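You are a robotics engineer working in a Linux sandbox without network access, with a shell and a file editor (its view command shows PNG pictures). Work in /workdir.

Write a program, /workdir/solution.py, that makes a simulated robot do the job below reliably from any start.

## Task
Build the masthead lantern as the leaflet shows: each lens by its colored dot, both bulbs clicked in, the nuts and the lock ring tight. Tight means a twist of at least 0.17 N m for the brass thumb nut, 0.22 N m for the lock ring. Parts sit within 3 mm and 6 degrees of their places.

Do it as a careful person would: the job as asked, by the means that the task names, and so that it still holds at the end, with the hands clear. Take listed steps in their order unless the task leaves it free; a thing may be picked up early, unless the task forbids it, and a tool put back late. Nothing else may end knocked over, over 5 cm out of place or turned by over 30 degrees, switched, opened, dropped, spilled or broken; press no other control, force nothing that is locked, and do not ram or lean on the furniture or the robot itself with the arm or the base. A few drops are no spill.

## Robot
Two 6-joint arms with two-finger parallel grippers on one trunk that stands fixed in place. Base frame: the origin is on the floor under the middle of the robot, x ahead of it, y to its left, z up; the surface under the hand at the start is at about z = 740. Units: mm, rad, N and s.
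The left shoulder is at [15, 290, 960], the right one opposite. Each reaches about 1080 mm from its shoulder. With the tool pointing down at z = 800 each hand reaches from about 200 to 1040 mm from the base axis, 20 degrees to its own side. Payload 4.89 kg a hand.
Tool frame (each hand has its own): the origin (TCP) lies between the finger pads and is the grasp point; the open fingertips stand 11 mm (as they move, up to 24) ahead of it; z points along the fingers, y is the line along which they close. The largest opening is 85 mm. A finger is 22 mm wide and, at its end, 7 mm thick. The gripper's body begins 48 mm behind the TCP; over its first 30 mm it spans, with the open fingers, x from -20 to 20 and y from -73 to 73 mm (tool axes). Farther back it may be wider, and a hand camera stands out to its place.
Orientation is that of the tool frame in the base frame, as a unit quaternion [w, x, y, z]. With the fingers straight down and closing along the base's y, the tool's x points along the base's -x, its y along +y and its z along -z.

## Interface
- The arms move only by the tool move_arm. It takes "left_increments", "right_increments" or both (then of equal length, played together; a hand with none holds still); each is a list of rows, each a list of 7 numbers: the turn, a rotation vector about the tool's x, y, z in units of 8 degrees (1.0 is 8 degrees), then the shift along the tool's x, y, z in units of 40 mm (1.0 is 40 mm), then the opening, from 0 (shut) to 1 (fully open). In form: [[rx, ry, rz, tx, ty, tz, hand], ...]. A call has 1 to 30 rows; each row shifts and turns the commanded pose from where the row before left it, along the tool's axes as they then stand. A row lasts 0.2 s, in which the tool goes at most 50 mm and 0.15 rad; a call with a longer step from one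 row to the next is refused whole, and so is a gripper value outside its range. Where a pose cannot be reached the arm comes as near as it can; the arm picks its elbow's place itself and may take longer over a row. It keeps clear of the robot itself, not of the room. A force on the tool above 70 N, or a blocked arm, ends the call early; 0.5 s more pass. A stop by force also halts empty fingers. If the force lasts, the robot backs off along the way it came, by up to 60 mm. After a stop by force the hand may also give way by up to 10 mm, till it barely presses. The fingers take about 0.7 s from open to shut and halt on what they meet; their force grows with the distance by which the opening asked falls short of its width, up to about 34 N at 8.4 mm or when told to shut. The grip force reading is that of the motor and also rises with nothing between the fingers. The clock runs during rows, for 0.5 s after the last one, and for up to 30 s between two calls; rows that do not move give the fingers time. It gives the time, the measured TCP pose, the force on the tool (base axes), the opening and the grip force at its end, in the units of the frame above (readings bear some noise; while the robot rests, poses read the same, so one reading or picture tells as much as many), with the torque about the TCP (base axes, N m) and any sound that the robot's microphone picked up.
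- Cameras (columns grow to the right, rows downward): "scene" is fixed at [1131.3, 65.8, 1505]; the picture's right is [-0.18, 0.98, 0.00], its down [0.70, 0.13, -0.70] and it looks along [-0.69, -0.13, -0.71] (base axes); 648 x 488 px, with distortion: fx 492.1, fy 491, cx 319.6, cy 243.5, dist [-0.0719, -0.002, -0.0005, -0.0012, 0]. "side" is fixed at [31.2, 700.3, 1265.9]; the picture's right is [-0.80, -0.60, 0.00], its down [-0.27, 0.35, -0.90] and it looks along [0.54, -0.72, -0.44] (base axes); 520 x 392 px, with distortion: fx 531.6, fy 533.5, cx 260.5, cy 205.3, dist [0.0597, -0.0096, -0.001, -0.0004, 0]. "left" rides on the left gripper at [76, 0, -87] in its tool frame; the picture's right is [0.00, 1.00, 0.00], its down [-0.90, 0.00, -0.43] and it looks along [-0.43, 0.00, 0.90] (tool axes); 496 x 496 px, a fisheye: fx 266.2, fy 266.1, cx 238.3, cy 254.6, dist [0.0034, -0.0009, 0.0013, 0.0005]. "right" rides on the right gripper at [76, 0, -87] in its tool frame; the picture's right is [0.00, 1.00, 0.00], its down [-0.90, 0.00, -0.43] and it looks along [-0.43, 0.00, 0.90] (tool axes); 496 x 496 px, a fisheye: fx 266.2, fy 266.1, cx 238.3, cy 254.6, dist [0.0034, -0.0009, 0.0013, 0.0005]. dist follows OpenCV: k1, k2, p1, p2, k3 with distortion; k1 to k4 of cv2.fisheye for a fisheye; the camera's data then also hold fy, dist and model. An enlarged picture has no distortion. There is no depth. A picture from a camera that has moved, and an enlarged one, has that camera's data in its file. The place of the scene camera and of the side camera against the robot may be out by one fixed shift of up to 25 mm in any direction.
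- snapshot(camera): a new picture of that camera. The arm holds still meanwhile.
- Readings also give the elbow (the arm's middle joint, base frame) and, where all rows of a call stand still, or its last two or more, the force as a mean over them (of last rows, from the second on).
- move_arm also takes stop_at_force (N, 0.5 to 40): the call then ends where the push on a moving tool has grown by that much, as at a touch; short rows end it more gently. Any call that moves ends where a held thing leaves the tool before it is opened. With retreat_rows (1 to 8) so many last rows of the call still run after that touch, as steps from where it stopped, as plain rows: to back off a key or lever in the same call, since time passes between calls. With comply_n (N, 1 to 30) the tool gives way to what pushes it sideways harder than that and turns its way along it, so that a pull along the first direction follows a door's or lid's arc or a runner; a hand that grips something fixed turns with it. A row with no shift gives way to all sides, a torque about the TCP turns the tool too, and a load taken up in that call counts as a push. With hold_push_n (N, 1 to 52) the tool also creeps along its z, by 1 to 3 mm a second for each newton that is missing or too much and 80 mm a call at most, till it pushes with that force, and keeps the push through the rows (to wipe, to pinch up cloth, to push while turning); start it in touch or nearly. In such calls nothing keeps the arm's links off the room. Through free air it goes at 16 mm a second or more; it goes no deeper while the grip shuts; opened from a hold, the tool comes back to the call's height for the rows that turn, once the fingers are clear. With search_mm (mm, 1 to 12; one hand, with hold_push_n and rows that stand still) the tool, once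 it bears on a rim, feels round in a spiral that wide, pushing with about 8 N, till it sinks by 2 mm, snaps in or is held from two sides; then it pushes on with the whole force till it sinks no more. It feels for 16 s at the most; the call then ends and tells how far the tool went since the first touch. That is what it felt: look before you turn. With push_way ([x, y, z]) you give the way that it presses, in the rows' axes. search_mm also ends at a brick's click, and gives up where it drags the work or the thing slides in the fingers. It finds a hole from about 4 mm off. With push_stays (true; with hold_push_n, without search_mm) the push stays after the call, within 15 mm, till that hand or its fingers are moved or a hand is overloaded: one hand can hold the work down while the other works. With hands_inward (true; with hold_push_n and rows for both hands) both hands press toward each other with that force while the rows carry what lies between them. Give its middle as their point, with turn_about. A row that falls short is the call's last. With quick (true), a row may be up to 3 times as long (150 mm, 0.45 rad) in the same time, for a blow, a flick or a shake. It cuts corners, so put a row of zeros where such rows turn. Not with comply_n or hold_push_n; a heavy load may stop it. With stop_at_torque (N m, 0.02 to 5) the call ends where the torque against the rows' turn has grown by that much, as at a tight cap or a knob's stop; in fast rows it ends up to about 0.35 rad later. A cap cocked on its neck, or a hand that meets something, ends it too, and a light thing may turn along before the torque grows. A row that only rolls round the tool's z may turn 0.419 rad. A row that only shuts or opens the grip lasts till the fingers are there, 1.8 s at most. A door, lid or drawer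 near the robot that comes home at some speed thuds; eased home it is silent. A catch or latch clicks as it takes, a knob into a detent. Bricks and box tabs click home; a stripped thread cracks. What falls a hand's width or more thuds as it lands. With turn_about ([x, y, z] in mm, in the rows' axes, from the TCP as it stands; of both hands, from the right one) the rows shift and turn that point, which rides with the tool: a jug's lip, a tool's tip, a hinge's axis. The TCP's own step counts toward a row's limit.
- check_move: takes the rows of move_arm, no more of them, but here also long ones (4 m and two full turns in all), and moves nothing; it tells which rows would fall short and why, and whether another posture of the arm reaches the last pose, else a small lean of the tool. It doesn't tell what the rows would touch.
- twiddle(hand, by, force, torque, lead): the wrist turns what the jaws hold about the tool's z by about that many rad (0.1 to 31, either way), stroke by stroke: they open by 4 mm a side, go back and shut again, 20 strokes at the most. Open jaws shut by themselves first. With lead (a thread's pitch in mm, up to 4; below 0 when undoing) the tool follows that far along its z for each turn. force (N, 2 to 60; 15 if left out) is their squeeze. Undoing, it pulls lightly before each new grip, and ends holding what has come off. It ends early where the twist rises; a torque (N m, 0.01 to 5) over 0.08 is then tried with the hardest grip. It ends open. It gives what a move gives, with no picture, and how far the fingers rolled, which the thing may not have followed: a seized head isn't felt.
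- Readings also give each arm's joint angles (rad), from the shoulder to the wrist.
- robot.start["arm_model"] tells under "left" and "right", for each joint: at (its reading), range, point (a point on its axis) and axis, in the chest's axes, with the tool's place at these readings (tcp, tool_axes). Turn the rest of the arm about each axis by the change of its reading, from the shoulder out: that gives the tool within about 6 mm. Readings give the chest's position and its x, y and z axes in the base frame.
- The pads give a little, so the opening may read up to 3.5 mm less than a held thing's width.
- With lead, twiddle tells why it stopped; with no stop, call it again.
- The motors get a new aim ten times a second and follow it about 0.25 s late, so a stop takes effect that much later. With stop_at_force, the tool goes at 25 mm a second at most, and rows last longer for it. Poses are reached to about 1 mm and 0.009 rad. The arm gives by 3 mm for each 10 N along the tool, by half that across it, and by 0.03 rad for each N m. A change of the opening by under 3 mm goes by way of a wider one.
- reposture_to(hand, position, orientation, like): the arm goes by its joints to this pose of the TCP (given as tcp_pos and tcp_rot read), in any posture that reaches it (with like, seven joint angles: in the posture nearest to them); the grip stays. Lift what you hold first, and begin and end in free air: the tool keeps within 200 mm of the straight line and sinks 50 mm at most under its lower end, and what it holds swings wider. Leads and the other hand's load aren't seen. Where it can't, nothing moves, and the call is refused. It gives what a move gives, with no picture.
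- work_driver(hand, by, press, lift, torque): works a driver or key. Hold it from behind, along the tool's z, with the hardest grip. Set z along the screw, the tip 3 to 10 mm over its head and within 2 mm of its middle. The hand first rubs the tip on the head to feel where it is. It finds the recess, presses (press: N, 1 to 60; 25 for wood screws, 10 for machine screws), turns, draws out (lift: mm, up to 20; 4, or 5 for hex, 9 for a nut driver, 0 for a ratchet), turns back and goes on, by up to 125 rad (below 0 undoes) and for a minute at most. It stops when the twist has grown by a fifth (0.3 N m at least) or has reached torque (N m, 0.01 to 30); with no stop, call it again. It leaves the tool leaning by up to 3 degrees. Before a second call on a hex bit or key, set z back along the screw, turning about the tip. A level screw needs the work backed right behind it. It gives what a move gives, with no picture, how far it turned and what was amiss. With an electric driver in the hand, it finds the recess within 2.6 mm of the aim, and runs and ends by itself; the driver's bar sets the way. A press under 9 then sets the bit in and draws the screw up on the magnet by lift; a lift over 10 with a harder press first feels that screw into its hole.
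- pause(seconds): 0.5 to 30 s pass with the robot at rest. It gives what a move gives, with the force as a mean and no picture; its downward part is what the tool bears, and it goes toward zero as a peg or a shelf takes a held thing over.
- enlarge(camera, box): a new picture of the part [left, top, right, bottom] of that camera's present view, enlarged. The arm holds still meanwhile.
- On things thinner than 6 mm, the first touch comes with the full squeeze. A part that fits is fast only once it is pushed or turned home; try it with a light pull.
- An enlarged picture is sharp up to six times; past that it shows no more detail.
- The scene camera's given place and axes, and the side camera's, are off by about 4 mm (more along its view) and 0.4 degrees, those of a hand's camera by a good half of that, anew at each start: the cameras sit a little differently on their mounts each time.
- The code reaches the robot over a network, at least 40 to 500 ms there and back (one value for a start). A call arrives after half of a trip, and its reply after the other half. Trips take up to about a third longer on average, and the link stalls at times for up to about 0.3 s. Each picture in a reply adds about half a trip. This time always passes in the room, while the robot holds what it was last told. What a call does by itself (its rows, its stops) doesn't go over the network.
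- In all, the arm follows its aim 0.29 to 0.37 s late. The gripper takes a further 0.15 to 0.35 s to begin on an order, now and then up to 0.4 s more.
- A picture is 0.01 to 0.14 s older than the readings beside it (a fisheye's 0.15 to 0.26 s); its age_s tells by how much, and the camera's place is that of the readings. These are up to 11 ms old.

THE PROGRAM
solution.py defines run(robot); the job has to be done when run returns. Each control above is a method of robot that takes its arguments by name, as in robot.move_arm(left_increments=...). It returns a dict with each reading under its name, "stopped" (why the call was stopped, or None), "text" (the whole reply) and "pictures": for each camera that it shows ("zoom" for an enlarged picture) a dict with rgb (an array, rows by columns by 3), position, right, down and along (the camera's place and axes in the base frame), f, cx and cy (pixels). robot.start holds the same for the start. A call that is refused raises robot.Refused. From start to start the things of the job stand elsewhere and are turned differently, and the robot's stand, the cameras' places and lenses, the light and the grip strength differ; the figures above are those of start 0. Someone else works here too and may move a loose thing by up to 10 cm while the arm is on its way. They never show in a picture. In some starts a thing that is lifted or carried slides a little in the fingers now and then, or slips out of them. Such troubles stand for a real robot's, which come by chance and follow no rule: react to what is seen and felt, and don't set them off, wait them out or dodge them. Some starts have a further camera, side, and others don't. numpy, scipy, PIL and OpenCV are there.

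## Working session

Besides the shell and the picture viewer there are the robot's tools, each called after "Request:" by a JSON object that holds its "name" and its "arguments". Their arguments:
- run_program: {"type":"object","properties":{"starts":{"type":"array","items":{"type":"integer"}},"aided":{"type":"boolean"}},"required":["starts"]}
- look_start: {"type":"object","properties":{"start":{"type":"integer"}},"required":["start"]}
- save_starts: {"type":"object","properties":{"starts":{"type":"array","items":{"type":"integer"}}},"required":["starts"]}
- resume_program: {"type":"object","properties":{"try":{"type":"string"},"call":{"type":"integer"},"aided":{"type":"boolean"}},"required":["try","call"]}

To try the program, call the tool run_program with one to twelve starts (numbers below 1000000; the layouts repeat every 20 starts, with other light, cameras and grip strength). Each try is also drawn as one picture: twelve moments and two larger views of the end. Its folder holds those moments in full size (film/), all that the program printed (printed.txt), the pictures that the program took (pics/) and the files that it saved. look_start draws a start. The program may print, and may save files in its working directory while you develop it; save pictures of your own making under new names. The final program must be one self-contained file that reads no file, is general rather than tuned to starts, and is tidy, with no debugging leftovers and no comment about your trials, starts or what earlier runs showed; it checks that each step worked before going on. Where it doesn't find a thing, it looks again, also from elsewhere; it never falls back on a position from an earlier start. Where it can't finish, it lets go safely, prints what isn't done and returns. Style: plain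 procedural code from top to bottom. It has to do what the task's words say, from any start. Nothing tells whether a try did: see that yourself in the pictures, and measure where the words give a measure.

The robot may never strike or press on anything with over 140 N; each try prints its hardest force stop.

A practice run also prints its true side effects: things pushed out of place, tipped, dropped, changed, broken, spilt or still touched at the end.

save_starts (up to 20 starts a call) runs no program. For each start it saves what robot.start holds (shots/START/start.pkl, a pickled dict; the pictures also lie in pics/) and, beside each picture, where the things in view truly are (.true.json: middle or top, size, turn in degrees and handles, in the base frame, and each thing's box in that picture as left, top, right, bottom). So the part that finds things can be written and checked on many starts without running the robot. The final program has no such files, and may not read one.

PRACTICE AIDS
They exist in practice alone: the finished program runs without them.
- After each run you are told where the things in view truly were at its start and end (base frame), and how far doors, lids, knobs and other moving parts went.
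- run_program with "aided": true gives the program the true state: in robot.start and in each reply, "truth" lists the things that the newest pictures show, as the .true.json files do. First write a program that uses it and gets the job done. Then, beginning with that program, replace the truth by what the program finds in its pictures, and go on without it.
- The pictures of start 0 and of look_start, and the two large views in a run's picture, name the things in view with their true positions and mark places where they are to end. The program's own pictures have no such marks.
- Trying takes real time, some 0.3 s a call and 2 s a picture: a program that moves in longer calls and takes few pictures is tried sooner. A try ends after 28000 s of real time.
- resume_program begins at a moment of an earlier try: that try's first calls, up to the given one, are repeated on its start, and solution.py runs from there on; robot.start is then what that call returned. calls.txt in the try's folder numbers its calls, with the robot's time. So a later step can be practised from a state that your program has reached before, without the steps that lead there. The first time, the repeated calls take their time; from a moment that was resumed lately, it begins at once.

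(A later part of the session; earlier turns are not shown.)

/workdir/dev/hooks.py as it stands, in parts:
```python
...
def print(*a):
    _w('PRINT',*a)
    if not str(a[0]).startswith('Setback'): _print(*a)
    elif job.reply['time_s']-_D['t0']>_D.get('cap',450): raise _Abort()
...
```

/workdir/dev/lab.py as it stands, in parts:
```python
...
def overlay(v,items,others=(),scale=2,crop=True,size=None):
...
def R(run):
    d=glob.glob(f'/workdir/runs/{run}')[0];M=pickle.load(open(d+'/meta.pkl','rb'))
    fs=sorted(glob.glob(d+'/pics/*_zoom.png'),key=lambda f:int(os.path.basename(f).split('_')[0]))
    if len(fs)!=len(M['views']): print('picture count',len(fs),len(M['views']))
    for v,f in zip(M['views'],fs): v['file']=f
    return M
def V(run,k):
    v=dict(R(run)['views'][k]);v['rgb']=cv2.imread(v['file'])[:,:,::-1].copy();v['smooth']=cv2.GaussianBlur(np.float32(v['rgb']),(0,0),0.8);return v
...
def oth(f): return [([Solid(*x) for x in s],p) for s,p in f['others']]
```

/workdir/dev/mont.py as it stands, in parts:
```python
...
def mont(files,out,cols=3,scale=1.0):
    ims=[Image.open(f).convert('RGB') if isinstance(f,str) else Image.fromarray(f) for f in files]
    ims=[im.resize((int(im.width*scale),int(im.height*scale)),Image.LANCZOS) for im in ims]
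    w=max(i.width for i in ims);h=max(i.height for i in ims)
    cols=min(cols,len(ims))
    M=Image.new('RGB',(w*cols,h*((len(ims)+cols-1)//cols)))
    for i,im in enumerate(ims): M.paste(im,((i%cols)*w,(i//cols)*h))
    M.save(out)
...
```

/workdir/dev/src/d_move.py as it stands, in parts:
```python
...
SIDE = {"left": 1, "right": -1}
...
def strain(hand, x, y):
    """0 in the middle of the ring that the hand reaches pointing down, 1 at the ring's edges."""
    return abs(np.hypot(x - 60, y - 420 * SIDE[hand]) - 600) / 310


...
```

```bash
cd /workdir && ./sm 016; ls runs | tail -20; du -sh runs; df -h . | tail -1; ls runs/016_start22 runs/016_start22/film
```

```text
== 016_start22 END t 1029.0 cpu 33
  2: not seen seated screen
  6: the white lens is not where it was seen.
  6: the white lens does not go down on its seat.
      4   7: the deck does not go down on its seat.
  7: ABORTED at step 7
== 016_start23 END t 1786.1 cpu 39
  8: the nut slipped out of the fingers.
  14: The lantern is built.
== 016_start24 END t 669.0 cpu 47
  3: the left hand did not get to its place.
      3   3: the screen is not where it was seen.
  3: no screen was found.
  3: the right hand did not get to its place.
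  3: the left arm was stopped: stopped in row 19 (left hand): the arm was blocked (forearm on something outside); the commanded po
  3: no screen was found.
  3: Not done: screen, red lens, green lens, white lens, deck, nut, nut, nut, slim bulb, seal, dome, lock ring.
== 016_start26 END t 1509.5 cpu 44
      2   5: the left hand did not get to its place.
  8: the nut slipped out of the fingers.
  14: The lantern is built.
== 016_start31 END t 2348.4 cpu 50
  0: the wide bulb is not where it was seen.
  4: the red lens moved as the fingers closed.
  6: the white lens does not go down on its seat.
      3   7: the deck does not go down on its seat.
  14: The lantern is built.
== 016_start39 END t 1582.0 cpu 45
      3   3: the fingers did not close on the screen.
  13: the dome is not where it was seen.
  14: The lantern is built.
011_start10
011_start11
011_start14
011_start19
011_start2
011_start3
011_start4
011_start5
011_start7
011_start8
012_start24
013_start24
014_start21
015_start21
016_start22
016_start23
016_start24
016_start26
016_start31
016_start39
874M	runs
/dev/vda        252G  2.9G   79G   4% /
runs/016_start22:
calls.txt
film
film.png
log.txt
meta.pkl
pics
printed.txt
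solution.py

runs/016_start22/film:
00_0s.png
01_43s.png
02_74s.png
03_113s.png
04_173s.png
05_222s.png
06_315s.png
07_400s.png
08_572s.png
09_800s.png
10_887s.png
11_1029s.png
```

View /workdir/start0/pics/000_scene.png

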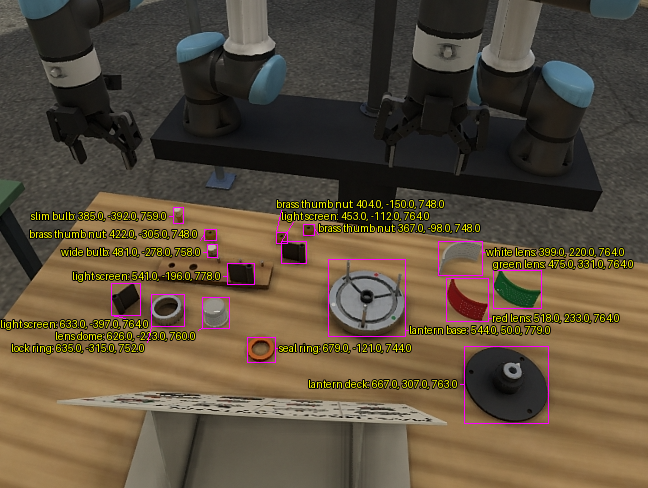

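```bash
cd /workdir && ./lg 016_start26 5 'FIT' | head -60
```

```text
STEP 5 green lens t 364.6 cpu 17
 SIGHT green lens 8 0.62 [289. 529.] err [-3. 1.2 -0.2]
193 t369 look_down/travel l [363.4 529.1 923.7] y-0.1 w 16.9 
194 VIEW 59 fetch/find/look_down
 SIGHT green lens 1 0.70 [292. 528.] err [-0.2 -0.5 -0.2]
195 t372 fetch/travel l [296.6 521.5 846.] y39.7 w 16.9 
196 VIEW 60 fetch
197 t374 close_on/approach l [297.1 521.2 811.1] y39.2 w 16.9 ["left hand : row 8 (row 8: the arm would meet the robot's body; short by 3.0 mm and 0.0 rad)"]
198 t376 approach/servo l [297.1 521. 810.2] y39.2 w 16.9 ["left hand : row 3 (row 3: the arm would meet the robot's body; short by 4.0 mm and 0.0 rad)"]
199 t377 approach/servo l [297.1 521. 810.2] y39.2 w 16.9 ["left hand : row 2 (row 2: the arm would meet the robot's body; short by 3.0 mm and 0.0 rad)"]
200 t379 approach/servo l [297.1 521. 810.2] y39.2 w 16.9 ["left hand : row 3 (row 3: the arm would meet the robot's body; short by 3.0 mm and 0.0 rad)"]
201 t380 approach/servo l [297.1 521. 810.2] y39.2 w 16.9 ["left hand : row 4 (row 4: the arm would meet the robot's body; short by 3.0 mm and 0.0 rad)"]
202 t382 approach/servo l [297.1 521. 810.2] y39.2 w 16.9 ["left hand : row 2 (row 2: the arm would meet the robot's body; short by 3.0 mm and 0.0 rad)"]
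203 t383 approach/servo l [297.1 521. 810.2] y39.2 w 16.9 ["left hand : row 3 (row 3: the arm would meet the robot's body; short by 3.0 mm and 0.0 rad)"]
204 t384 approach/servo l [297.1 521. 810.2] y39.2 w 16.9 ["left hand : row 2 (row 2: the arm would meet the robot's body; short by 3.0 mm and 0.0 rad)"]
205 t385 approach/servo l [297.1 521. 810.2] y39.2 w 16.9 ["left hand : row 2 (row 2: the arm would meet the robot's body; short by 3.0 mm and 0.0 rad)"]
206 t386 approach/servo l [297.1 521. 810.2] y39.2 w 16.9 ["left hand : row 1 (row 1: the arm would meet the robot's body; short by 3.0 mm and 0.0 rad)"]
207 t388 approach/servo l [297.1 521. 810.2] y39.2 w 16.9 ["left hand : row 2 (row 2: the arm would meet the robot's body; short by 3.0 mm and 0.0 rad)"]
208 t389 approach/servo l [297.1 521. 810.2] y39.2 w 16.9 ["left hand : row 3 (row 3: the arm would meet the robot's body; short by 3.0 mm and 0.0 rad)"]
209 t390 approach/servo l [297.1 521. 810.2] y39.2 w 16.9 ["left hand : row 3 (row 3: the arm would meet the robot's body; short by 4.0 mm and 0.0 rad)"]
210 t392 fetch/close_on/set_opening l [297.1 521. 810.2] y39.2 w 16.9 
211 t394 fetch/close_on l [296.5 521.9 851.3] y39.2 w 16.9 
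PRINT Setback: the left hand did not get to its place.
212 t396 look_down/travel l [368.3 526.6 926.5] y0.1 w 16.9 
213 VIEW 61 fetch/find/look_down
 SIGHT green lens 1 0.68 [292. 528.] err [-0.1 -0.4 -0.2]
214 t399 fetch/travel l [282.4 508.2 844.4] y19.3 w 16.9 
215 VIEW 62 fetch
216 t401 close_on/approach l [281.7 511. 835.8] y19.3 w 16.9 ["left hand : row 3 (row 3: the arm would meet the robot's body; short by 4.0 mm and 0.0 rad)"]
217 t402 approach/servo l [281.7 511. 835.8] y19.3 w 16.9 ["left hand : row 4 (row 4: the arm would meet the robot's body; short by 3.0 mm and 0.0 rad)"]
218 t404 approach/servo l [281.7 511. 835.8] y19.3 w 16.9 ["left hand : row 2 (row 2: the arm would meet the robot's body; short by 3.0 mm and 0.0 rad)"]
219 t405 approach/servo l [281.7 511. 835.8] y19.3 w 16.9 ["left hand : row 4 (row 4: the arm would meet the robot's body; short by 3.0 mm and 0.0 rad)"]
220 t407 approach/servo l [281.7 511. 835.8] y19.3 w 16.9 ["left hand : row 3 (row 3: the arm would meet the robot's body; short by 4.0 mm and 0.0 rad)"]
221 t408 approach/servo l [281.7 511. 835.8] y19.3 w 16.9 ["left hand : row 3 (row 3: the arm would meet the robot's body; short by 3.0 mm and 0.0 rad)"]
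222 t409 approach/servo l [281.7 511. 835.8] y19.3 w 16.9 ["left hand : row 2 (row 2: the arm would meet the robot's body; short by 3.0 mm and 0.0 rad)"]
223 t410 approach/servo l [281.7 511. 835.8] y19.3 w 16.9 ["left hand : row 2 (row 2: the arm would meet the robot's body; short by 3.0 mm and 0.0 rad)"]
224 t411 approach/servo l [281.7 511. 835.8] y19.3 w 16.9 ["left hand : row 1 (row 1: the arm would meet the robot's body; short by 3.0 mm and 0.0 rad)"]
225 t413 approach/servo l [281.7 511. 835.8] y19.3 w 16.9 ["left hand : row 3 (row 3: the arm would meet the robot's body; short by 3.0 mm and 0.0 rad)"]
226 t414 approach/servo l [281.7 511. 835.8] y19.3 w 16.9 ["left hand : row 1 (row 1: the arm would meet the robot's body; short by 4.0 mm and 0.0 rad)"]
227 t416 approach/servo l [281.7 511. 835.8] y19.3 w 16.9 ["left hand : row 4 (row 4: the arm would meet the robot's body; short by 3.0 mm and 0.0 rad)"]
228 t417 approach/servo l [281.7 511. 835.8] y19.3 w 16.9 ["left hand : row 1 (row 1: the arm would meet the robot's body; short by 4.0 mm and 0.0 rad)"]
229 t418 fetch/close_on/set_opening l [281.7 511. 835.8] y19.3 w 16.9 
230 t420 fetch/close_on l [282.8 512.2 876.8] y19.3 w 16.9 
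PRINT Setback: the left hand did not get to its place.
231 t422 look_down/travel l [370.1 529.3 924.1] y-0.1 w 16.9 
232 VIEW 63 fetch/find/look_down
 SIGHT green lens 1 0.70 [292. 527.] err [-0. -0.5 -0.2]
233 t426 fetch/travel l [307.6 531.6 847.3] y59.5 w 16.9 
234 VIEW 64 fetch
235 t430 close_on/approach l [308.6 535.8 793.1] y59.5 w 16.9 
236 t431 approach/servo l [309.2 534.7 790.5] y59.5 w 16.9 
237 t433 fetch/close_on/set_opening l [309.1 534.8 790.4] y59.5 w 6.5 
238 VIEW 65 fetch/check_hold
239 t435 fetch l [310.7 533. 805.9] y59.5 w 6.5 
240 t439 line_up/travel l [472.2 109.5 884.4] y13.1 w 6.5 
241 VIEW 66 insert/line_up
242 VIEW 67 insert/line_up/check_hold
243 t441 insert l [477.4 111. 882.2] y12.6 w 6.5 
244 t443 insert/approach l [479.5 110.8 859.] y13.2 w 6.5 
245 t444 approach/servo l [477.7 110.1 857.9] y13.2 w 6.5 
```

```bash
cd /workdir && ./lg 016_start31 0 'servo/move' | head -40; ./lg 016_start31 4 'servo/move' | head -36
```

```text
STEP 0 t 0.0 cpu 0
1 t3 park/travel r [419.3 -500.2 999.9] y-0.0 w 85.1 
2 t6 look_down/travel l [465. 251.7 1070.2] y-0.0 w 85.1 
3 VIEW 0 get_bearings/survey/look_down
4 t10 look_down/travel l [756.9 247. 1069.5] y-0.0 w 85.1 
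5 VIEW 1 get_bearings/survey/look_down
6 t14 look_down/travel l [755. 532.4 1073.3] y-0.0 w 85.1 
7 VIEW 2 get_bearings/survey/look_down
8 t18 look_down/travel l [467. 527.6 1068.8] y-0.0 w 85.1 
9 VIEW 3 get_bearings/survey/look_down
10 t21 park/travel l [418.6 600.4 999.] y-0.0 w 85.1 
11 t26 look_down/travel r [465.9 -29.9 1070.6] y-0.0 w 85.1 
12 VIEW 4 get_bearings/survey/look_down
13 t30 look_down/travel r [755.1 -29.2 1068.8] y-0.0 w 85.1 
14 VIEW 5 get_bearings/survey/look_down
15 t33 look_down/travel r [756. -309.5 1071.2] y-0.0 w 85.1 
16 VIEW 6 get_bearings/survey/look_down
17 t38 look_down/travel r [467.7 -311.8 1070.2] y-0.0 w 85.1 
18 VIEW 7 get_bearings/survey/look_down
 SIGHT base 8 0.38 [625. 89.] err [0.8 -0.7 -0.2]
19 t45 look_down/travel r [699.1 89.7 1001.8] y-0.0 w 85.1 
20 VIEW 8 get_bearings/find_lantern/look_down
21 t47 look_down/travel r [699. 88.4 1005.9] y-0.0 w 85.1 
22 VIEW 9 get_bearings/find_lantern/look_down
 FIT find_lantern/track_lantern base q0.44 [623.2 88.3 740.] y8.4 d [-0. 0. -0.] err [-1.2 -1.8 -0.3]
 FIT find_lantern/track_lantern base q0.45 [624. 88.6 740.] y8.5 d [-2.2 0.3 0.] err [-0.4 -1.5 -0.3]
 FIT find_lantern/track_lantern base q0.45 [623.6 88.8 740.] y8.5 d [-1.1 -2.1 -0.] err [-0.8 -1.3 -0.3]
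 FIT find_lantern/track_lantern base q0.44 [623.2 88.4 740.] y8.3 d [1.5 -2.4 -0.] err [-1.2 -1.6 -0.3]
 FIT find_lantern/track_lantern base q0.43 [623.1 88.2 740.] y8.2 d [2.9 -0. -0.] err [-1.3 -1.8 -0.3]
 FIT find_lantern/track_lantern base q0.43 [623.2 87.6 740.] y8.8 d [1.5 2. -0.] err [-1.2 -2.4 -0.3]
 FIT find_lantern/track_lantern base q0.44 [623.8 87.4 740.] y8.4 d [-0.9 1.7 -0.] err [-0.6 -2.7 -0.3]
23 t53 get_bearings/calibrate r [616.2 73.3 925.9] y-120.1 w 85.1 
24 VIEW 10 get_bearings/calibrate
25 t58 get_bearings/calibrate r [637.6 -13.1 925.] y0.2 w 85.1 
26 VIEW 11 get_bearings/calibrate
27 t60 get_bearings/calibrate r [575.1 88. 923.] y0.1 w 85.1 
28 VIEW 12 get_bearings/calibrate
29 t63 get_bearings/calibrate r [617.2 90.1 989.] y-0.0 w 85.1 
30 VIEW 13 get_bearings/calibrate
31 t66 get_bearings/calibrate r [695. 87. 945.3] y-0.2 w 85.1 ['right hand : row 4 (row 4: joint 3 at its end (1 is at the shoulder); short by 12.0 mm and 0.052 rad)']
STEP 4 red lens t 440.9 cpu 16
 SIGHT red lens 8 0.78 [493. 217.] err [1.9 0.2 -0.2]
198 t446 look_down/travel r [568. 216.7 923.7] y0.2 w 14.2 
199 VIEW 65 fetch/find/look_down
 SIGHT red lens 1 0.60 [490. 217.] err [-0.5 0.4 -0.2]
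200 t451 fetch/travel r [484.4 215.5 847.8] y99.5 w 16.8 
201 VIEW 66 fetch
 FIT fetch/measure red lens q0.83 [482. 215.1 739.7] y-169.5 d [0.2 -0.9 -0.3] err [-0.4 -0.3 -0.5]
 FIT fetch/measure red lens q0.83 [482. 215.1 739.7] y-169.5 d [0.1 -0.8 -7.3] err [-0.4 -0.3 -0.5]
 FIT fetch/measure red lens q0.83 [482. 215.1 739.8] y-169.5 d [0.1 -0.8 -14.2] err [-0.4 -0.3 -0.4]
 FIT fetch/measure red lens q0.83 [482. 215.1 739.7] y-169.5 d [-0. -0. -0.] err [-0.4 -0.3 -0.5]
 FIT fetch/measure red lens q0.61 [483.8 207.7 739.4] y-161.4 d [0.6 -2.1 -0.2] err [1.2 -6.4 -0.8]
 FIT fetch/measure red lens q0.61 [481. 222.1 739.3] y-176.9 d [-0.2 1.6 -0.4] err [-1.2 5.5 -0.9]
 FIT fetch/measure red lens q0.59 [485. 204.5 739.5] y-157.7 d [0.1 -0.3 -0.2] err [2.2 -9.2 -0.7]
 FIT fetch/measure red lens q0.59 [481.5 232.5 739.2] y172.0 d [0.4 6.7 -0.5] err [-0.8 14.3 -1.]
 FIT fetch/measure red lens q0.84 [482. 215. 740.] y-169.6 d [0. -0.1 -0.] err [-0.3 -0.4 -0.2]
202 t456 close_on/approach r [481.1 215.4 794.6] y100.6 w 16.8 
206 t462 fetch/close_on/set_opening r [481.9 214.4 790.] y100.6 w 6.0 
207 VIEW 67 fetch/check_hold
 FIT fetch/check_hold red lens q0.83 [481.3 216.9 740.] y-169.4 d [-0.4 1.9 0.] err [0. 1.5 -0.2] tilt 0.1/0
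 FIT fetch/check_hold red lens q0.83 [481.3 216.9 740.] y-169.4 d [0.3 -2. -0.] err [0. 1.5 -0.2] tilt 0.1/0
 FIT fetch/check_hold red lens q0.84 [481. 215.5 740.] y-169.4 d [-1.4 4.4 0.] err [-0.2 0.1 -0.2] tilt 0.1/0
208 t465 fetch/release/set_opening r [481.8 214.4 790.] y100.6 w 16.8 
209 t467 fetch/release r [482.4 213.9 825.8] y100.6 w 16.8 
PRINT Setback: the red lens moved as the fingers closed.
210 t472 look_down/travel r [566.5 218.4 923.6] y0.2 w 16.8 
211 VIEW 68 fetch/find/look_down
 SIGHT red lens 1 0.62 [490. 217.] err [-0.1 -0.1 -0.2]
212 t477 fetch/travel r [479.6 216.4 846.9] y99.4 w 16.8 
213 VIEW 69 fetch
 FIT fetch/measure red lens q0.82 [481.2 215.2 740.5] y-170.3 d [-0. -0.2 0.5] err [-0.1 -0.3 0.3]
 FIT fetch/measure red lens q0.82 [481.2 215.2 740.6] y-170.3 d [-0. -0.3 -6.4] err [-0.1 -0.3 0.4]
 FIT fetch/measure red lens q0.82 [481.2 215.2 740.6] y-170.3 d [-0.1 -0.3 -13.4] err [-0.1 -0.3 0.4]
 FIT fetch/measure red lens q0.82 [481.2 215.2 740.5] y-170.3 d [-0. -0. -0.] err [-0.1 -0.3 0.3]
 FIT fetch/measure red lens q0.59 [483.8 205.2 740.2] y-159.2 d [1.5 -4.7 -0.3] err [2.1 -8.6 -0.]
 FIT fetch/measure red lens q0.58 [480.4 225.3 740.3] y178.9 d [-0.2 4.8 -0.2] err [-0.8 8.1 0.1]
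```

```bash
cd /workdir && ./lg 016_start31 0 'servo/move' | awk '/STEP 0 wide/{on=1} on' | head -32 | cut -c1-150; ./lg 016_start39 13 'servo/move' | head -22| cut -c1-150;  ./lg 016_start39 3 'servo/move|FIT' | head -50| cut -c1-150
```

```text
STEP 0 wide bulb t 106.9 cpu 5
 SIGHT wide bulb 8 0.30 [487. 61.] err [-113.9 290.9 7.9] tilt 0.0/90 | 0.26 [588. -339.] err [-13.4 -108.7 7.9] tilt 0.0/90 | 0.24 [469. 67.] err [-1
52 t115 look_down/travel l [562.6 62. 925.2] y-0.0 w 85.1 
53 VIEW 24 fetch/find/look_down
 SIGHT wide bulb 1 
54 VIEW 25 fetch/find
 SIGHT wide bulb 1 0.18 [414. 118.] err [-186.7 347.9 0.4] tilt 90.0/90 | 0.14 [587. 37.] err [-13.9 267.3 0.4] tilt 90.0/90 | 0.14 [565. 100.] err [-
55 t121 park/travel l [422.2 598.9 1002.2] y-0.0 w 85.1 
56 t125 look_down/travel r [663.4 -339.4 927.1] y-0.2 w 85.1 
57 VIEW 26 fetch/find/look_down
 SIGHT wide bulb 1 0.26 [584. -338.] err [-16.8 -108.1 7.9] tilt 0.0/90
58 t129 fetch/travel r [585.4 -339. 830.9] y-14.8 w 29.7 
59 VIEW 27 fetch
 FIT fetch/measure wide bulb q0.42 [586.9 -339.3 737.6] y3.4 d [2.7 -1.2 -1.9] err [-14.1 -109.3 6.] tilt 0.0/90
 FIT fetch/measure wide bulb q0.40 [586.9 -339.4 743.3] y-1.9 d [2.5 -1.3 -3.2] err [-14.1 -109.4 11.7] tilt 0.0/90
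 FIT fetch/measure wide bulb q0.37 [586.6 -339.6 745.8] y-3.3 d [2.1 -1.5 -7.7] err [-14.5 -109.6 14.2] tilt 0.0/90
 FIT fetch/measure wide bulb q0.40 [586.9 -339.3 737.5] y4.3 d [-0.1 -0.1 -0.1] err [-14.2 -109.4 5.9] tilt 0.0/90
 FIT fetch/measure wide bulb q0.39 [597.1 -340.9 721.] y3.4 d [7.1 -1.6 -16.6] err [-4. -110.9 -10.6] tilt 0.0/90
 FIT fetch/measure wide bulb q0.38 [587.7 -337.1 741.] y3.4 d [-0.8 -0.5 3.4] err [-13.4 -107.1 9.4] tilt 0.0/90
 FIT fetch/measure wide bulb q0.37 [587.5 -337.3 737.5] y3.0 d [2. -0.6 -0.1] err [-13.6 -107.3 5.9] tilt 0.0/90
 FIT fetch/measure wide bulb q0.36 [585.4 -339.5 739.8] y4.1 d [1.5 -0.2 2.2] err [-15.6 -109.5 8.2] tilt 0.0/90
 FIT fetch/measure wide bulb q0.37 [586.2 -339.6 738.6] y7.4 d [0.7 2.3 1.1] err [-14.9 -109.6 7.] tilt 0.0/90
 FIT fetch/measure wide bulb q0.38 [589.6 -340.3 736.4] y3.6 d [1.2 1.6 -1.2] err [-11.5 -110.3 4.8] tilt 0.0/90
 FIT fetch/measure wide bulb q0.43 [587.6 -340. 739.5] y4.3 d [0.7 -0.6 0.] err [-13.4 -110. 7.9] tilt 0.0/90
PRINT Setback: the wide bulb is not where it was seen.
60 t132 look_down/travel r [658.1 -336.9 925.] y-0.1 w 29.7 
61 VIEW 28 fetch/find/look_down
 SIGHT wide bulb 1 0.26 [584. -338.] err [-16.6 -108.3 7.9] tilt 0.0/90
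62 VIEW 29 fetch/find
 SIGHT wide bulb 1 0.31 [588. -339.] err [-13.2 -108.8 7.9] tilt 0.0/90 | 0.23 [600. -230.] err [-0.8 0.3 0.4] tilt 90.0/90 | 0.13 [643. -277.] err [4
63 t138 look_down/travel r [545.5 68.2 923.] y-0.1 w 29.7 
64 VIEW 30 fetch/find/look_down
STEP 13 dome t 1389.7 cpu 36
 SIGHT dome 8 0.64 [548. -30.] err [0.9 -1.7 -0.9] | 0.15 [670. 37.] err [122.6 64.8 3.9] tilt 90.0/0 | 0.14 [662. 420.] err [114.9 448. 3.9] tilt 90.
519 t1396 look_down/travel l [622.9 -29.8 927.4] y0.0 w 58.1 
520 VIEW 133 fetch/find/look_down
 SIGHT dome 1 0.99 [547. -29.] err [-0.2 -1. -0.9]
521 t1399 fetch/travel l [545.3 -29.3 834.6] y-0.0 w 52.4 
 MOVED lens dome [547.0, -28.0, 760.0] -156.0 -> [519.0, -72.0, 760.0] -154.0 0
522 VIEW 134 fetch
 FIT fetch/measure dome q0.39 [546.9 -29. 739.1] y0.0 d [-0.1 -0. -0.9] err [27.7 43. -1.7]
 FIT fetch/measure dome q0.40 [546.9 -29. 739.2] y0.0 d [-0.1 -0. -7.8] err [27.7 43. -1.6]
 FIT fetch/measure dome q0.40 [546.9 -29. 739.3] y0.0 d [-0.2 -0. -14.7] err [27.7 43. -1.5]
 FIT fetch/measure dome q0.39 [546.9 -29. 739.1] y0.0 d [-0. -0. -0.] err [27.7 43. -1.7]
 FIT fetch/measure dome q0.29 [547.6 -28.8 733.2] y0.0 d [-2.3 0.2 -6.] err [28.5 43.2 -7.7]
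 FIT fetch/measure dome q0.39 [546.9 -29. 739.1] y-0.0 d [-1.5 -2.6 -0.] err [27.7 43. -1.7]
 FIT fetch/measure dome q0.39 [546.9 -29. 739.1] y-0.0 d [1.5 -2.6 -0.] err [27.7 43. -1.7]
 FIT fetch/measure dome q0.39 [546.9 -29. 739.1] y0.0 d [3. -0. -0.] err [27.7 43. -1.7]
 FIT fetch/measure dome q0.32 [546.6 -29.9 730.9] y0.1 d [1.2 1.6 -8.3] err [27.4 42.1 -10.]
 FIT fetch/measure dome q0.30 [547.4 -29.6 732.6] y0.1 d [-1. 1.9 -6.5] err [28.3 42.4 -8.2]
 FIT fetch/measure dome q0.00 [546.9 -29. 740.] y0.0 d [0. 0. 0.] err [27.7 43. -0.8]
PRINT Setback: the dome is not where it was seen.
523 t1402 look_down/travel l [626.9 -27.6 929.6] y-0.0 w 52.4 
524 VIEW 135 fetch/find/look_down
STEP 3 screen t 246.4 cpu 13
137 t249 look_down/travel l [552.1 118.2 924.7] y-0.1 w 14.2 
138 VIEW 45 fetch/find/look_down
 SIGHT screen 1 0.71 [478. 123.] err [0.2 -0.3 0.4] tilt 90.0/90
139 t254 look_down/travel l [491. -277. 1052.9] y-0.1 w 14.2 
140 VIEW 46 fetch/free_spot/look_down
141 t259 fetch/travel l [476.6 131.1 811.3] y-84.2 w 59.3 
142 VIEW 47 fetch
143 t262 close_on/approach l [476.1 129.5 763.9] y-84.6 w 59.3 
147 t267 fetch/close_on/set_opening l [474.7 129.4 768.] y-84.7 w 29.7 
 MOVED light screen [478.0, 123.0, 744.0] -174.0 -> [484.0, 123.0, 744.0] -176.0 90
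148 t271 fetch/close_on/set_opening l [473.2 129. 775.9] y-84.8 w 59.7 
 MOVED light screen [484.0, 123.0, 744.0] -176.0 -> [493.0, 123.0, 744.0] -175.0 90
149 t273 fetch/close_on l [476.6 127.8 800.5] y-84.8 w 59.7 
PRINT Setback: the fingers did not close on the screen.
150 t277 look_down/travel l [554.3 122.1 924.9] y-0.1 w 59.7 
151 VIEW 48 fetch/find/look_down
 SIGHT screen 1 0.69 [493. 122.] err [-0.3 -0.8 0.4] tilt 90.0/90
152 t281 look_down/travel l [490.5 -274.2 1052.1] y-0.1 w 59.7 
153 VIEW 49 fetch/free_spot/look_down
154 t285 fetch/travel l [491.4 133.1 813.3] y-85.4 w 59.4 
155 VIEW 50 fetch
156 t288 close_on/approach l [493.1 139.5 765.3] y-83.9 w 59.4 
158 t292 fetch/close_on/set_opening l [491.4 136.4 762.8] y-83.9 w 49.1 
159 t293 fetch/close_on/set_opening l [491.2 136.6 761.3] y-83.9 w 58.8 
160 t295 fetch/close_on l [493.6 137. 800.3] y-83.9 w 59.3 
PRINT Setback: the fingers did not close on the screen.
161 t299 look_down/travel l [568.3 120.7 926.] y-0.1 w 58.7 
162 VIEW 51 fetch/find/look_down
 SIGHT screen 1 0.61 [491. 122.] err [-0.6 0.1 0.4] tilt 90.0/90
163 t304 look_down/travel l [488.4 -274.8 1050.1] y-0.1 w 59.4 
164 VIEW 52 fetch/free_spot/look_down
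165 t308 fetch/travel l [492.9 137.5 813.] y-85.5 w 58.8 
166 VIEW 53 fetch
167 t310 fetch l [496.6 138. 818.5] y-85.1 w 58.8 
168 t313 close_on/approach l [491.9 137.6 765.9] y-84.5 w 58.8 
171 t318 fetch/close_on/set_opening l [493.1 137.5 764.6] y-84.6 w 48.4 
172 t319 fetch l [492.9 137.4 777.1] y-84.6 w 48.4 
173 t324 hand_over/travel l [474.3 17. 932.9] y-31.1 w 48.4 
174 t328 fetch/hand_over r [494.6 -61.6 983.4] y-10.9 w 14.2 
175 VIEW 54 fetch/hand_over
176 VIEW 55 fetch/hand_over
177 t331 close_on/approach r [496.4 -30.4 952.9] y-5.9 w 14.4 
180 t335 hand_over/close_on/set_opening r [494.8 -27.1 949.2] y-5.0 w 13.1 
181 t337 hand_over/close_on/set_opening r [495. -27.2 949.5] y-6.2 w 14.6 
182 t339 hand_over/close_on r [493.4 -54.1 978.3] y-6.3 w 13.8 
183 t340 fetch/hand_over r [492.9 -138.4 1061.2] y-6.3 w 13.8 
184 t344 park/travel r [424.3 -499.6 999.9] y0.1 w 13.8 
PRINT Setback: the fingers did not close on the screen.
185 t348 put_down/travel l [489.9 137. 813.3] y-84.7 w 48.1 
```

```bash
cd /workdir && ./sv 016_start39 0.8 45f 47f 50f 53f 54f 55f 016_start31 29 28; ./lg 016_start39 3 'servo/move' | grep -E 'VIEW|FIT' | head -70 | cut -c1-140 | awk '/VIEW/{print;next} {n++; if(1)print}' | grep -vE 'q0\.[0-4]' | head -50
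```

```text
138 VIEW 45 fetch/find/look_down
140 VIEW 46 fetch/free_spot/look_down
142 VIEW 47 fetch
 FIT fetch/measure screen q0.78 [458.1 145. 747.8] y-99.7 d [0.1 0.1 1.3] err [0. -0.3 0.8] tilt 91.9/90
 FIT fetch/measure screen q0.78 [458.1 145. 748.] y-100.8 d [0.1 0.2 -5.6] err [0.1 -0.3 0.9] tilt 92.1/90
 FIT fetch/measure screen q0.72 [458.1 144.8 748.9] y-75.1 d [0. 0.1 -11.7] err [0.1 -0.3 2.5] tilt 88.4/90
 FIT fetch/measure screen q0.78 [462.4 97.2 746.2] y80.3 d [-0.3 0.1 -0.3] err [0. -0.3 0.8] tilt 88.1/90
 FIT fetch/measure screen q0.78 [462.4 97.2 746.3] y79.2 d [-0.3 0.2 -7.3] err [0.1 -0.3 0.9] tilt 87.9/90
 FIT fetch/measure screen q0.72 [463. 97.1 750.3] y104.9 d [0.2 0.1 -10.3] err [0.1 -0.3 2.5] tilt 91.6/90
 FIT fetch/measure screen q0.79 [458.2 145. 748.7] y-105.0 d [0. 0.1 0.9] err [0.1 -0.2 1.3] tilt 92.7/90
 FIT fetch/measure screen q0.78 [458. 145. 747.2] y-91.9 d [-1.6 -2.6 -0.6] err [0. -0.3 0.5] tilt 90.9/90
 FIT fetch/measure screen q0.77 [458. 145. 747.2] y-92.0 d [1.4 -2.6 -0.6] err [0. -0.3 0.5] tilt 91.0/90
 FIT fetch/measure screen q0.80 [458.2 145. 748.7] y-105.1 d [3. 0. 0.9] err [0.1 -0.2 1.3] tilt 92.7/90
 FIT fetch/measure screen q0.80 [458.2 145. 748.7] y-105.1 d [1.5 2.6 0.9] err [0.1 -0.2 1.3] tilt 92.7/90
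 FIT fetch/measure screen q0.80 [458.2 145. 748.7] y-105.0 d [-1.5 2.6 0.9] err [0.1 -0.2 1.3] tilt 92.7/90
 FIT fetch/measure screen q0.75 [457.9 145.2 749.2] y-104.9 d [-0.3 0.2 0.] err [-0.2 0.1 1.7] tilt 92.7/90
151 VIEW 48 fetch/find/look_down
153 VIEW 49 fetch/free_spot/look_down
155 VIEW 50 fetch
 FIT fetch/measure screen q0.58 [515. 142.4 743.2] y-124.0 d [-0.3 0.5 -3.4] err [-0.3 -0.6 -0.3] tilt 87.0/90
 FIT fetch/measure screen q0.58 [515. 142.5 743.3] y-124.4 d [0.1 0.5 -10.3] err [-0.3 -0.6 -0.2] tilt 86.9/90
 FIT fetch/measure screen q0.63 [515. 142.5 743.4] y-124.6 d [0.4 0.5 -17.2] err [-0.3 -0.6 -0.1] tilt 86.8/90
 FIT fetch/measure screen q0.58 [467.3 138.1 745.7] y56.0 d [-0.1 0. -0.8] err [-0.3 -0.6 -0.3] tilt 93.0/90
 FIT fetch/measure screen q0.58 [467.3 138.1 745.9] y55.6 d [0.2 -0. -7.7] err [-0.3 -0.6 -0.2] tilt 93.1/90
 FIT fetch/measure screen q0.63 [467.3 138.2 746.] y55.4 d [0.5 -0. -14.6] err [-0.3 -0.6 -0.1] tilt 93.2/90
 FIT fetch/measure screen q0.58 [515. 142.4 743.2] y-123.3 d [0. -0. -0.2] err [-0.3 -0.6 -0.3] tilt 87.0/90
 FIT fetch/measure screen q0.58 [515. 142.4 743.2] y-123.7 d [-1.5 -2.6 -0.2] err [-0.3 -0.6 -0.3] tilt 87.0/90
 FIT fetch/measure screen q0.58 [515. 142.4 743.2] y-124.2 d [1.5 -2.7 -0.2] err [-0.3 -0.6 -0.3] tilt 87.0/90
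 FIT fetch/measure screen q0.58 [515. 142.4 743.2] y-123.7 d [3. -0. -0.2] err [-0.3 -0.6 -0.3] tilt 86.9/90
 FIT fetch/measure screen q0.58 [515. 142.4 743.2] y-123.7 d [1.5 2.5 -0.2] err [-0.3 -0.6 -0.3] tilt 87.0/90
 FIT fetch/measure screen q0.59 [515. 142.4 743.2] y-123.8 d [-1.5 2.5 -0.2] err [-0.3 -0.6 -0.3] tilt 87.0/90
 FIT fetch/measure screen q0.50 [514.4 142. 746.4] y-122.5 d [-0.6 -0.5 -0.] err [-0.6 -1.4 3.] tilt 87.0/90
162 VIEW 51 fetch/find/look_down
164 VIEW 52 fetch/free_spot/look_down
166 VIEW 53 fetch
 FIT fetch/measure screen q0.54 [513.5 142.2 742.7] y-110.8 d [-0.6 0.6 -3.9] err [-0.7 0.1 0.3] tilt 83.8/90
 FIT fetch/measure screen q0.54 [513.5 142.2 742.7] y-111.2 d [-0.6 0.6 -10.8] err [-0.7 0.1 0.4] tilt 83.8/90
 FIT fetch/measure screen q0.62 [513.9 142.1 747.] y-139.8 d [-0.3 0.5 -13.6] err [-0.5 0.1 2.8] tilt 84.0/90
 FIT fetch/measure screen q0.54 [466. 137.8 747.9] y69.2 d [-0.2 -0.3 1.3] err [-0.7 0.1 0.3] tilt 96.2/90
 FIT fetch/measure screen q0.54 [466. 137.9 747.9] y68.8 d [-0.3 -0.3 -5.7] err [-0.7 0.1 0.4] tilt 96.2/90
 FIT fetch/measure screen q0.62 [466.4 137.6 752.] y40.2 d [0.1 -0.5 -8.6] err [-0.5 0.1 2.8] tilt 96.0/90
 FIT fetch/measure screen q0.57 [513.5 142.2 742.7] y-111.0 d [-0.4 0.1 -4.3] err [-0.7 0.1 0.3] tilt 83.8/90
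 FIT fetch/measure screen q0.54 [517.8 142.5 742.] y-109.4 d [0.9 0.4 -4.9] err [3.6 0.5 -0.2] tilt 83.7/90
 FIT fetch/measure screen q0.57 [513.5 142.2 742.7] y-111.1 d [-1.9 -2.5 -4.3] err [-0.7 0.1 0.3] tilt 83.8/90
 FIT fetch/measure screen q0.57 [513.5 142.2 742.7] y-111.1 d [1.1 -2.5 -4.3] err [-0.7 0.1 0.3] tilt 83.8/90
 FIT fetch/measure screen q0.57 [513.5 142.2 742.7] y-111.0 d [2.6 0.1 -4.3] err [-0.7 0.1 0.3] tilt 83.8/90
 FIT fetch/measure screen q0.64 [513.9 141.9 746.6] y-139.7 d [1.5 2.4 -0.4] err [-0.5 -0.1 2.4] tilt 84.1/90
 FIT fetch/measure screen q0.64 [513.9 141.9 746.6] y-139.6 d [-1.5 2.4 -0.4] err [-0.5 -0. 2.5] tilt 84.0/90
 FIT fetch/measure screen q0.56 [514.3 142.5 747.6] y-139.6 d [0.4 0.6 0.] err [-0.1 0.6 3.5] tilt 84.1/90
175 VIEW 54 fetch/hand_over
```

View /workdir/tmp/a.png

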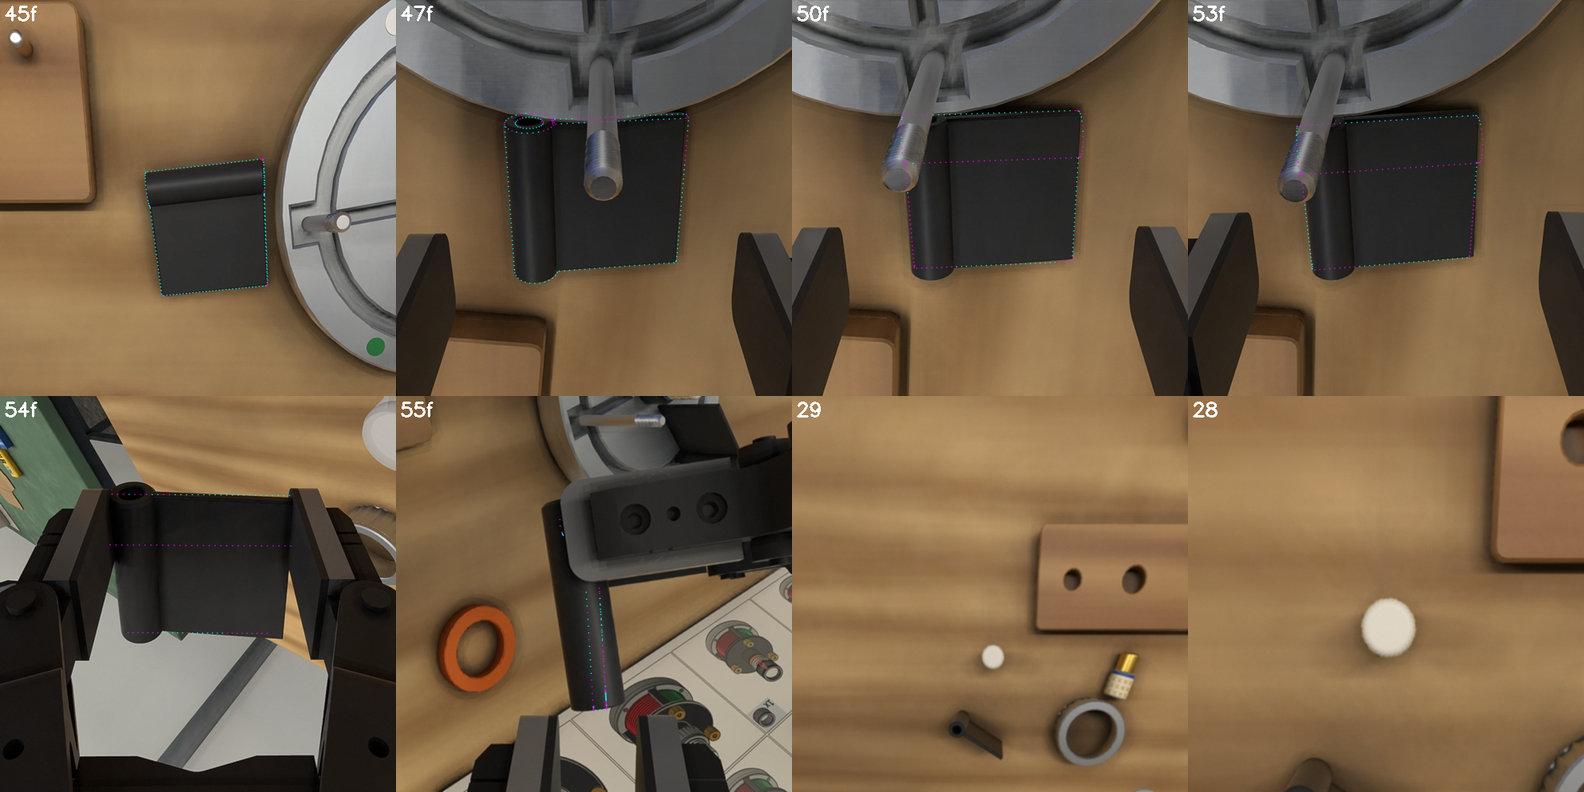

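```bash
cd /workdir && cat dev/ds.py | head -40; ./py - <<'P'
from lab import *
import json
for s in range(20):
    f=glob.glob(f'shots/{s}/pics/*scene.true.json')+glob.glob(f'shots/{s}/*scene.true.json')
    T=json.load(open(f[0]));T=T if isinstance(T,list) else T.get('things',T)
    o=[]
    for t in T:
        c=t.get('centre') or t.get('middle')
        d=[np.hypot(c[0]-60,c[1]-420*k) for k in(1,-1)]
        st=min(strain(h,*c[:2]) for h in SIDE)
        if st>0.8: o.append(f"{t['name']} {c[:2]} {int(d[0])},{int(d[1])}")
        if t['name']=='lantern base': b=c
    C=np.array([t['centre'] for t in T])
    print(s,'base',b[:2],C.min(0)[:2],C.max(0)[:2],o)
ims=[]
for run in sorted(glob.glob('runs/01[456]*')):
    run=run[5:]
    for k,v in enumerate(R(run)['views']):
        if v['done']==7 and v['by'].endswith('look_down') and 'find' in v['by']:
            ims+= [cv2.resize(V(run,k)['rgb'],(496,496)),cv2.resize(V(run,k+1)['rgb'],(496,496))];print(run,k);break
mont(ims,'/workdir/tmp/a.png',4,0.8)
P
```

```text
import pickle,json,numpy as np,cv2,os,functools
STARTS=[0,1,2,3,4,5,7,8,10,11,14,19]
def loadpic(stem):
    j=json.load(open(stem+'.json'))
    p={k:(np.array(v,float) if isinstance(v,list) else v) for k,v in j.items() if k!='truth'}
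    p['rgb']=cv2.imread(stem+'.png')[:,:,::-1].copy()
    return p
@functools.cache
def _m(s):
    M=pickle.load(open(f'/workdir/data/{s}/meta.pkl','rb'))
    for m,f in zip(M,sorted(f[:-4] for f in os.listdir(f'/workdir/data/{s}') if f.endswith('png'))): m['stem']=f'/workdir/data/{s}/{f}'
    return M
def metas(s,tag=None): return [m for m in _m(s) if tag is None or m['tag']==tag]
def pic(m): return loadpic(m['stem'])
0 base [544.0, 50.0] [ 367. -397.] [679. 331.] ['slim bulb [385.0, -392.0] 874,326']
1 base [582.0, 196.0] [ 357. -283.] [647. 463.] ['green lens [358.0, 423.0] 298,894']
2 base [514.0, 80.0] [ 351. -359.] [721. 415.] []
3 base [516.0, 61.0] [ 361. -331.] [727. 397.] []
4 base [391.0, 91.0] [ 305. -379.] [646. 439.] ['green lens [390.0, 439.0] 330,920']
5 base [543.0, 239.0] [ 305. -203.] [654. 490.] []
6 base [465.0, 163.0] [ 275. -231.] [628. 527.] ['green lens [292.0, 527.0] 255,975']
7 base [612.0, 108.0] [ 396. -293.] [792. 471.] []
8 base [401.0, 145.0] [ 314. -273.] [655. 485.] ['green lens [371.0, 417.0] 311,892']
9 base [500.0, 187.0] [ 334. -266.] [673. 471.] ['green lens [337.0, 446.0] 278,909']
10 base [502.0, 86.0] [ 280. -357.] [626. 451.] ['slim bulb [403.0, -357.0] 849,348']
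11 base [624.0, 90.0] [ 350. -351.] [741. 371.] []
12 base [628.0, 158.0] [ 368. -239.] [713. 490.] []
13 base [559.0, 65.0] [ 313. -339.] [668. 361.] []
14 base [605.0, 232.0] [ 440. -159.] [780. 539.] []
15 base [547.0, 220.0] [ 319. -234.] [626. 491.] ['green lens [387.0, 442.0] 327,921']
16 base [588.0, 185.0] [ 399. -216.] [726. 642.] []
17 base [612.0, 103.0] [ 406. -306.] [755. 508.] []
18 base [598.0, 148.0] [ 319. -279.] [690. 484.] []
19 base [467.0, 223.0] [ 264. -174.] [661. 602.] ['red lens [384.0, 402.0] 324,883', 'green lens [372.0, 526.0] 329,996']Traceback (most recent call last):
  File "<stdin>", line 18, in <module>
  File "/workdir/dev/lab.py", line 36, in R
    d=glob.glob(f'/workdir/runs/{run}')[0];M=pickle.load(open(d+'/meta.pkl','rb'))
                                                         ~~~~^^^^^^^^^^^^^^^^^^^^
FileNotFoundError: [Errno 2] No such file or directory: '/workdir/runs/014_start21/meta.pkl'
```

View /workdir/tmp/a.png

```text
The path /workdir/tmp/a.png does not exist. Please provide a valid path.
```

```bash
cd /workdir && ./py - <<'P'
from lab import *
ims=[]
for run in sorted(glob.glob('runs/01[56]*')):
    run=run[5:]
    for k,v in enumerate(R(run)['views']):
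        if v['done']==7 and v['by'].endswith('look_down') and 'find' in v['by']:
            ims+= [cv2.resize(V(run,k)['rgb'],(496,496)),cv2.resize(V(run,k+1)['rgb'],(496,496))];print(run,k);break
mont(ims,'/workdir/tmp/a.png',4,0.75)
P
```

```text
016_start22 87
016_start23 73
016_start26 77
016_start31 102
016_start39 91
```

View /workdir/tmp/a.png

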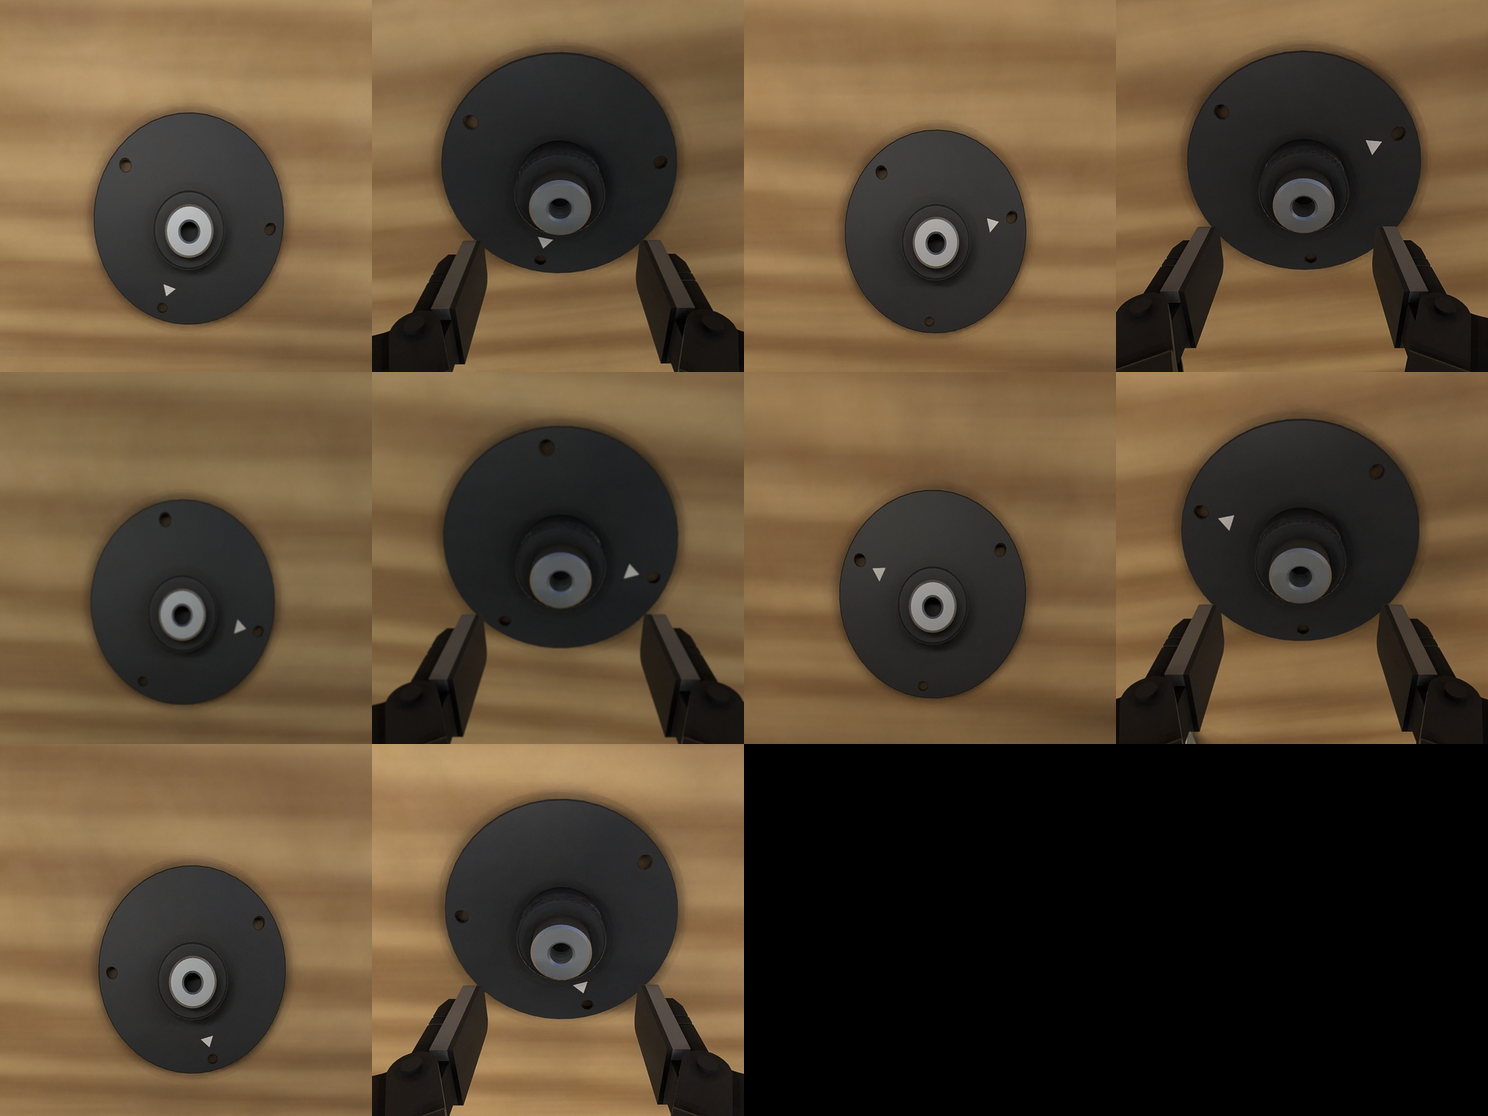

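```bash
cd /workdir && ./py - <<'P'
from lab import *
ims=[]
for run in ['016_start22','016_start31','016_start23']:
    n=0
    for k,v in enumerate(R(run)['views']):
        if v['done']==6 and 'check_hold' in v['by'] and n<2:
            n+=1;print(run,k,v['by']);v=V(run,k)
            F=[f for f in R(run)['fits'] if k in f['views']];f=max(F,key=lambda f:f['q']);print([(round(f['q'],2),(f['pose'][:3,3]-F[0]['guess'][:3,3]).round(1)) for f in F])
            ims+= [cv2.resize(v['rgb'],(496,496)),overlay(v,[(f['name'],F[0]['guess'])],oth(f),2,False,496)]
mont(ims,'/workdir/tmp/a.png',4,0.85)
P
```

```text
016_start22 73 fetch/check_hold
[(0.9, array([-0.5,  0.9,  0. ]))]
016_start22 75 insert/line_up/check_hold
[(0.58, array([ 0.5,  1.1, -2.8])), (0.62, array([ 0.7,  1.4, -3.6])), (0.62, array([ 0.8,  1.5, -4.2]))]
016_start31 84 fetch/check_hold
[(0.76, array([ 0.1, -0.2, -0. ])), (0.5, array([ 1.9, -1.6, -0. ])), (0.76, array([ 0. , -0.2, -0. ]))]
016_start31 86 insert/line_up/check_hold
[(0.66, array([ 0. , -0.2,  2.6])), (0.65, array([-0. , -0.1,  1.8])), (0.48, array([ 0. , -0.2, -4. ]))]
016_start23 68 fetch/check_hold
[(0.87, array([-0.5, -0.8,  0. ]))]
016_start23 70 insert/line_up/check_hold
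[(0.52, array([0.3, 1.4, 0.5])), (0.52, array([ 0.4,  1.6, -0.2])), (0.49, array([ 0.5,  2.5, -3.4]))]
```

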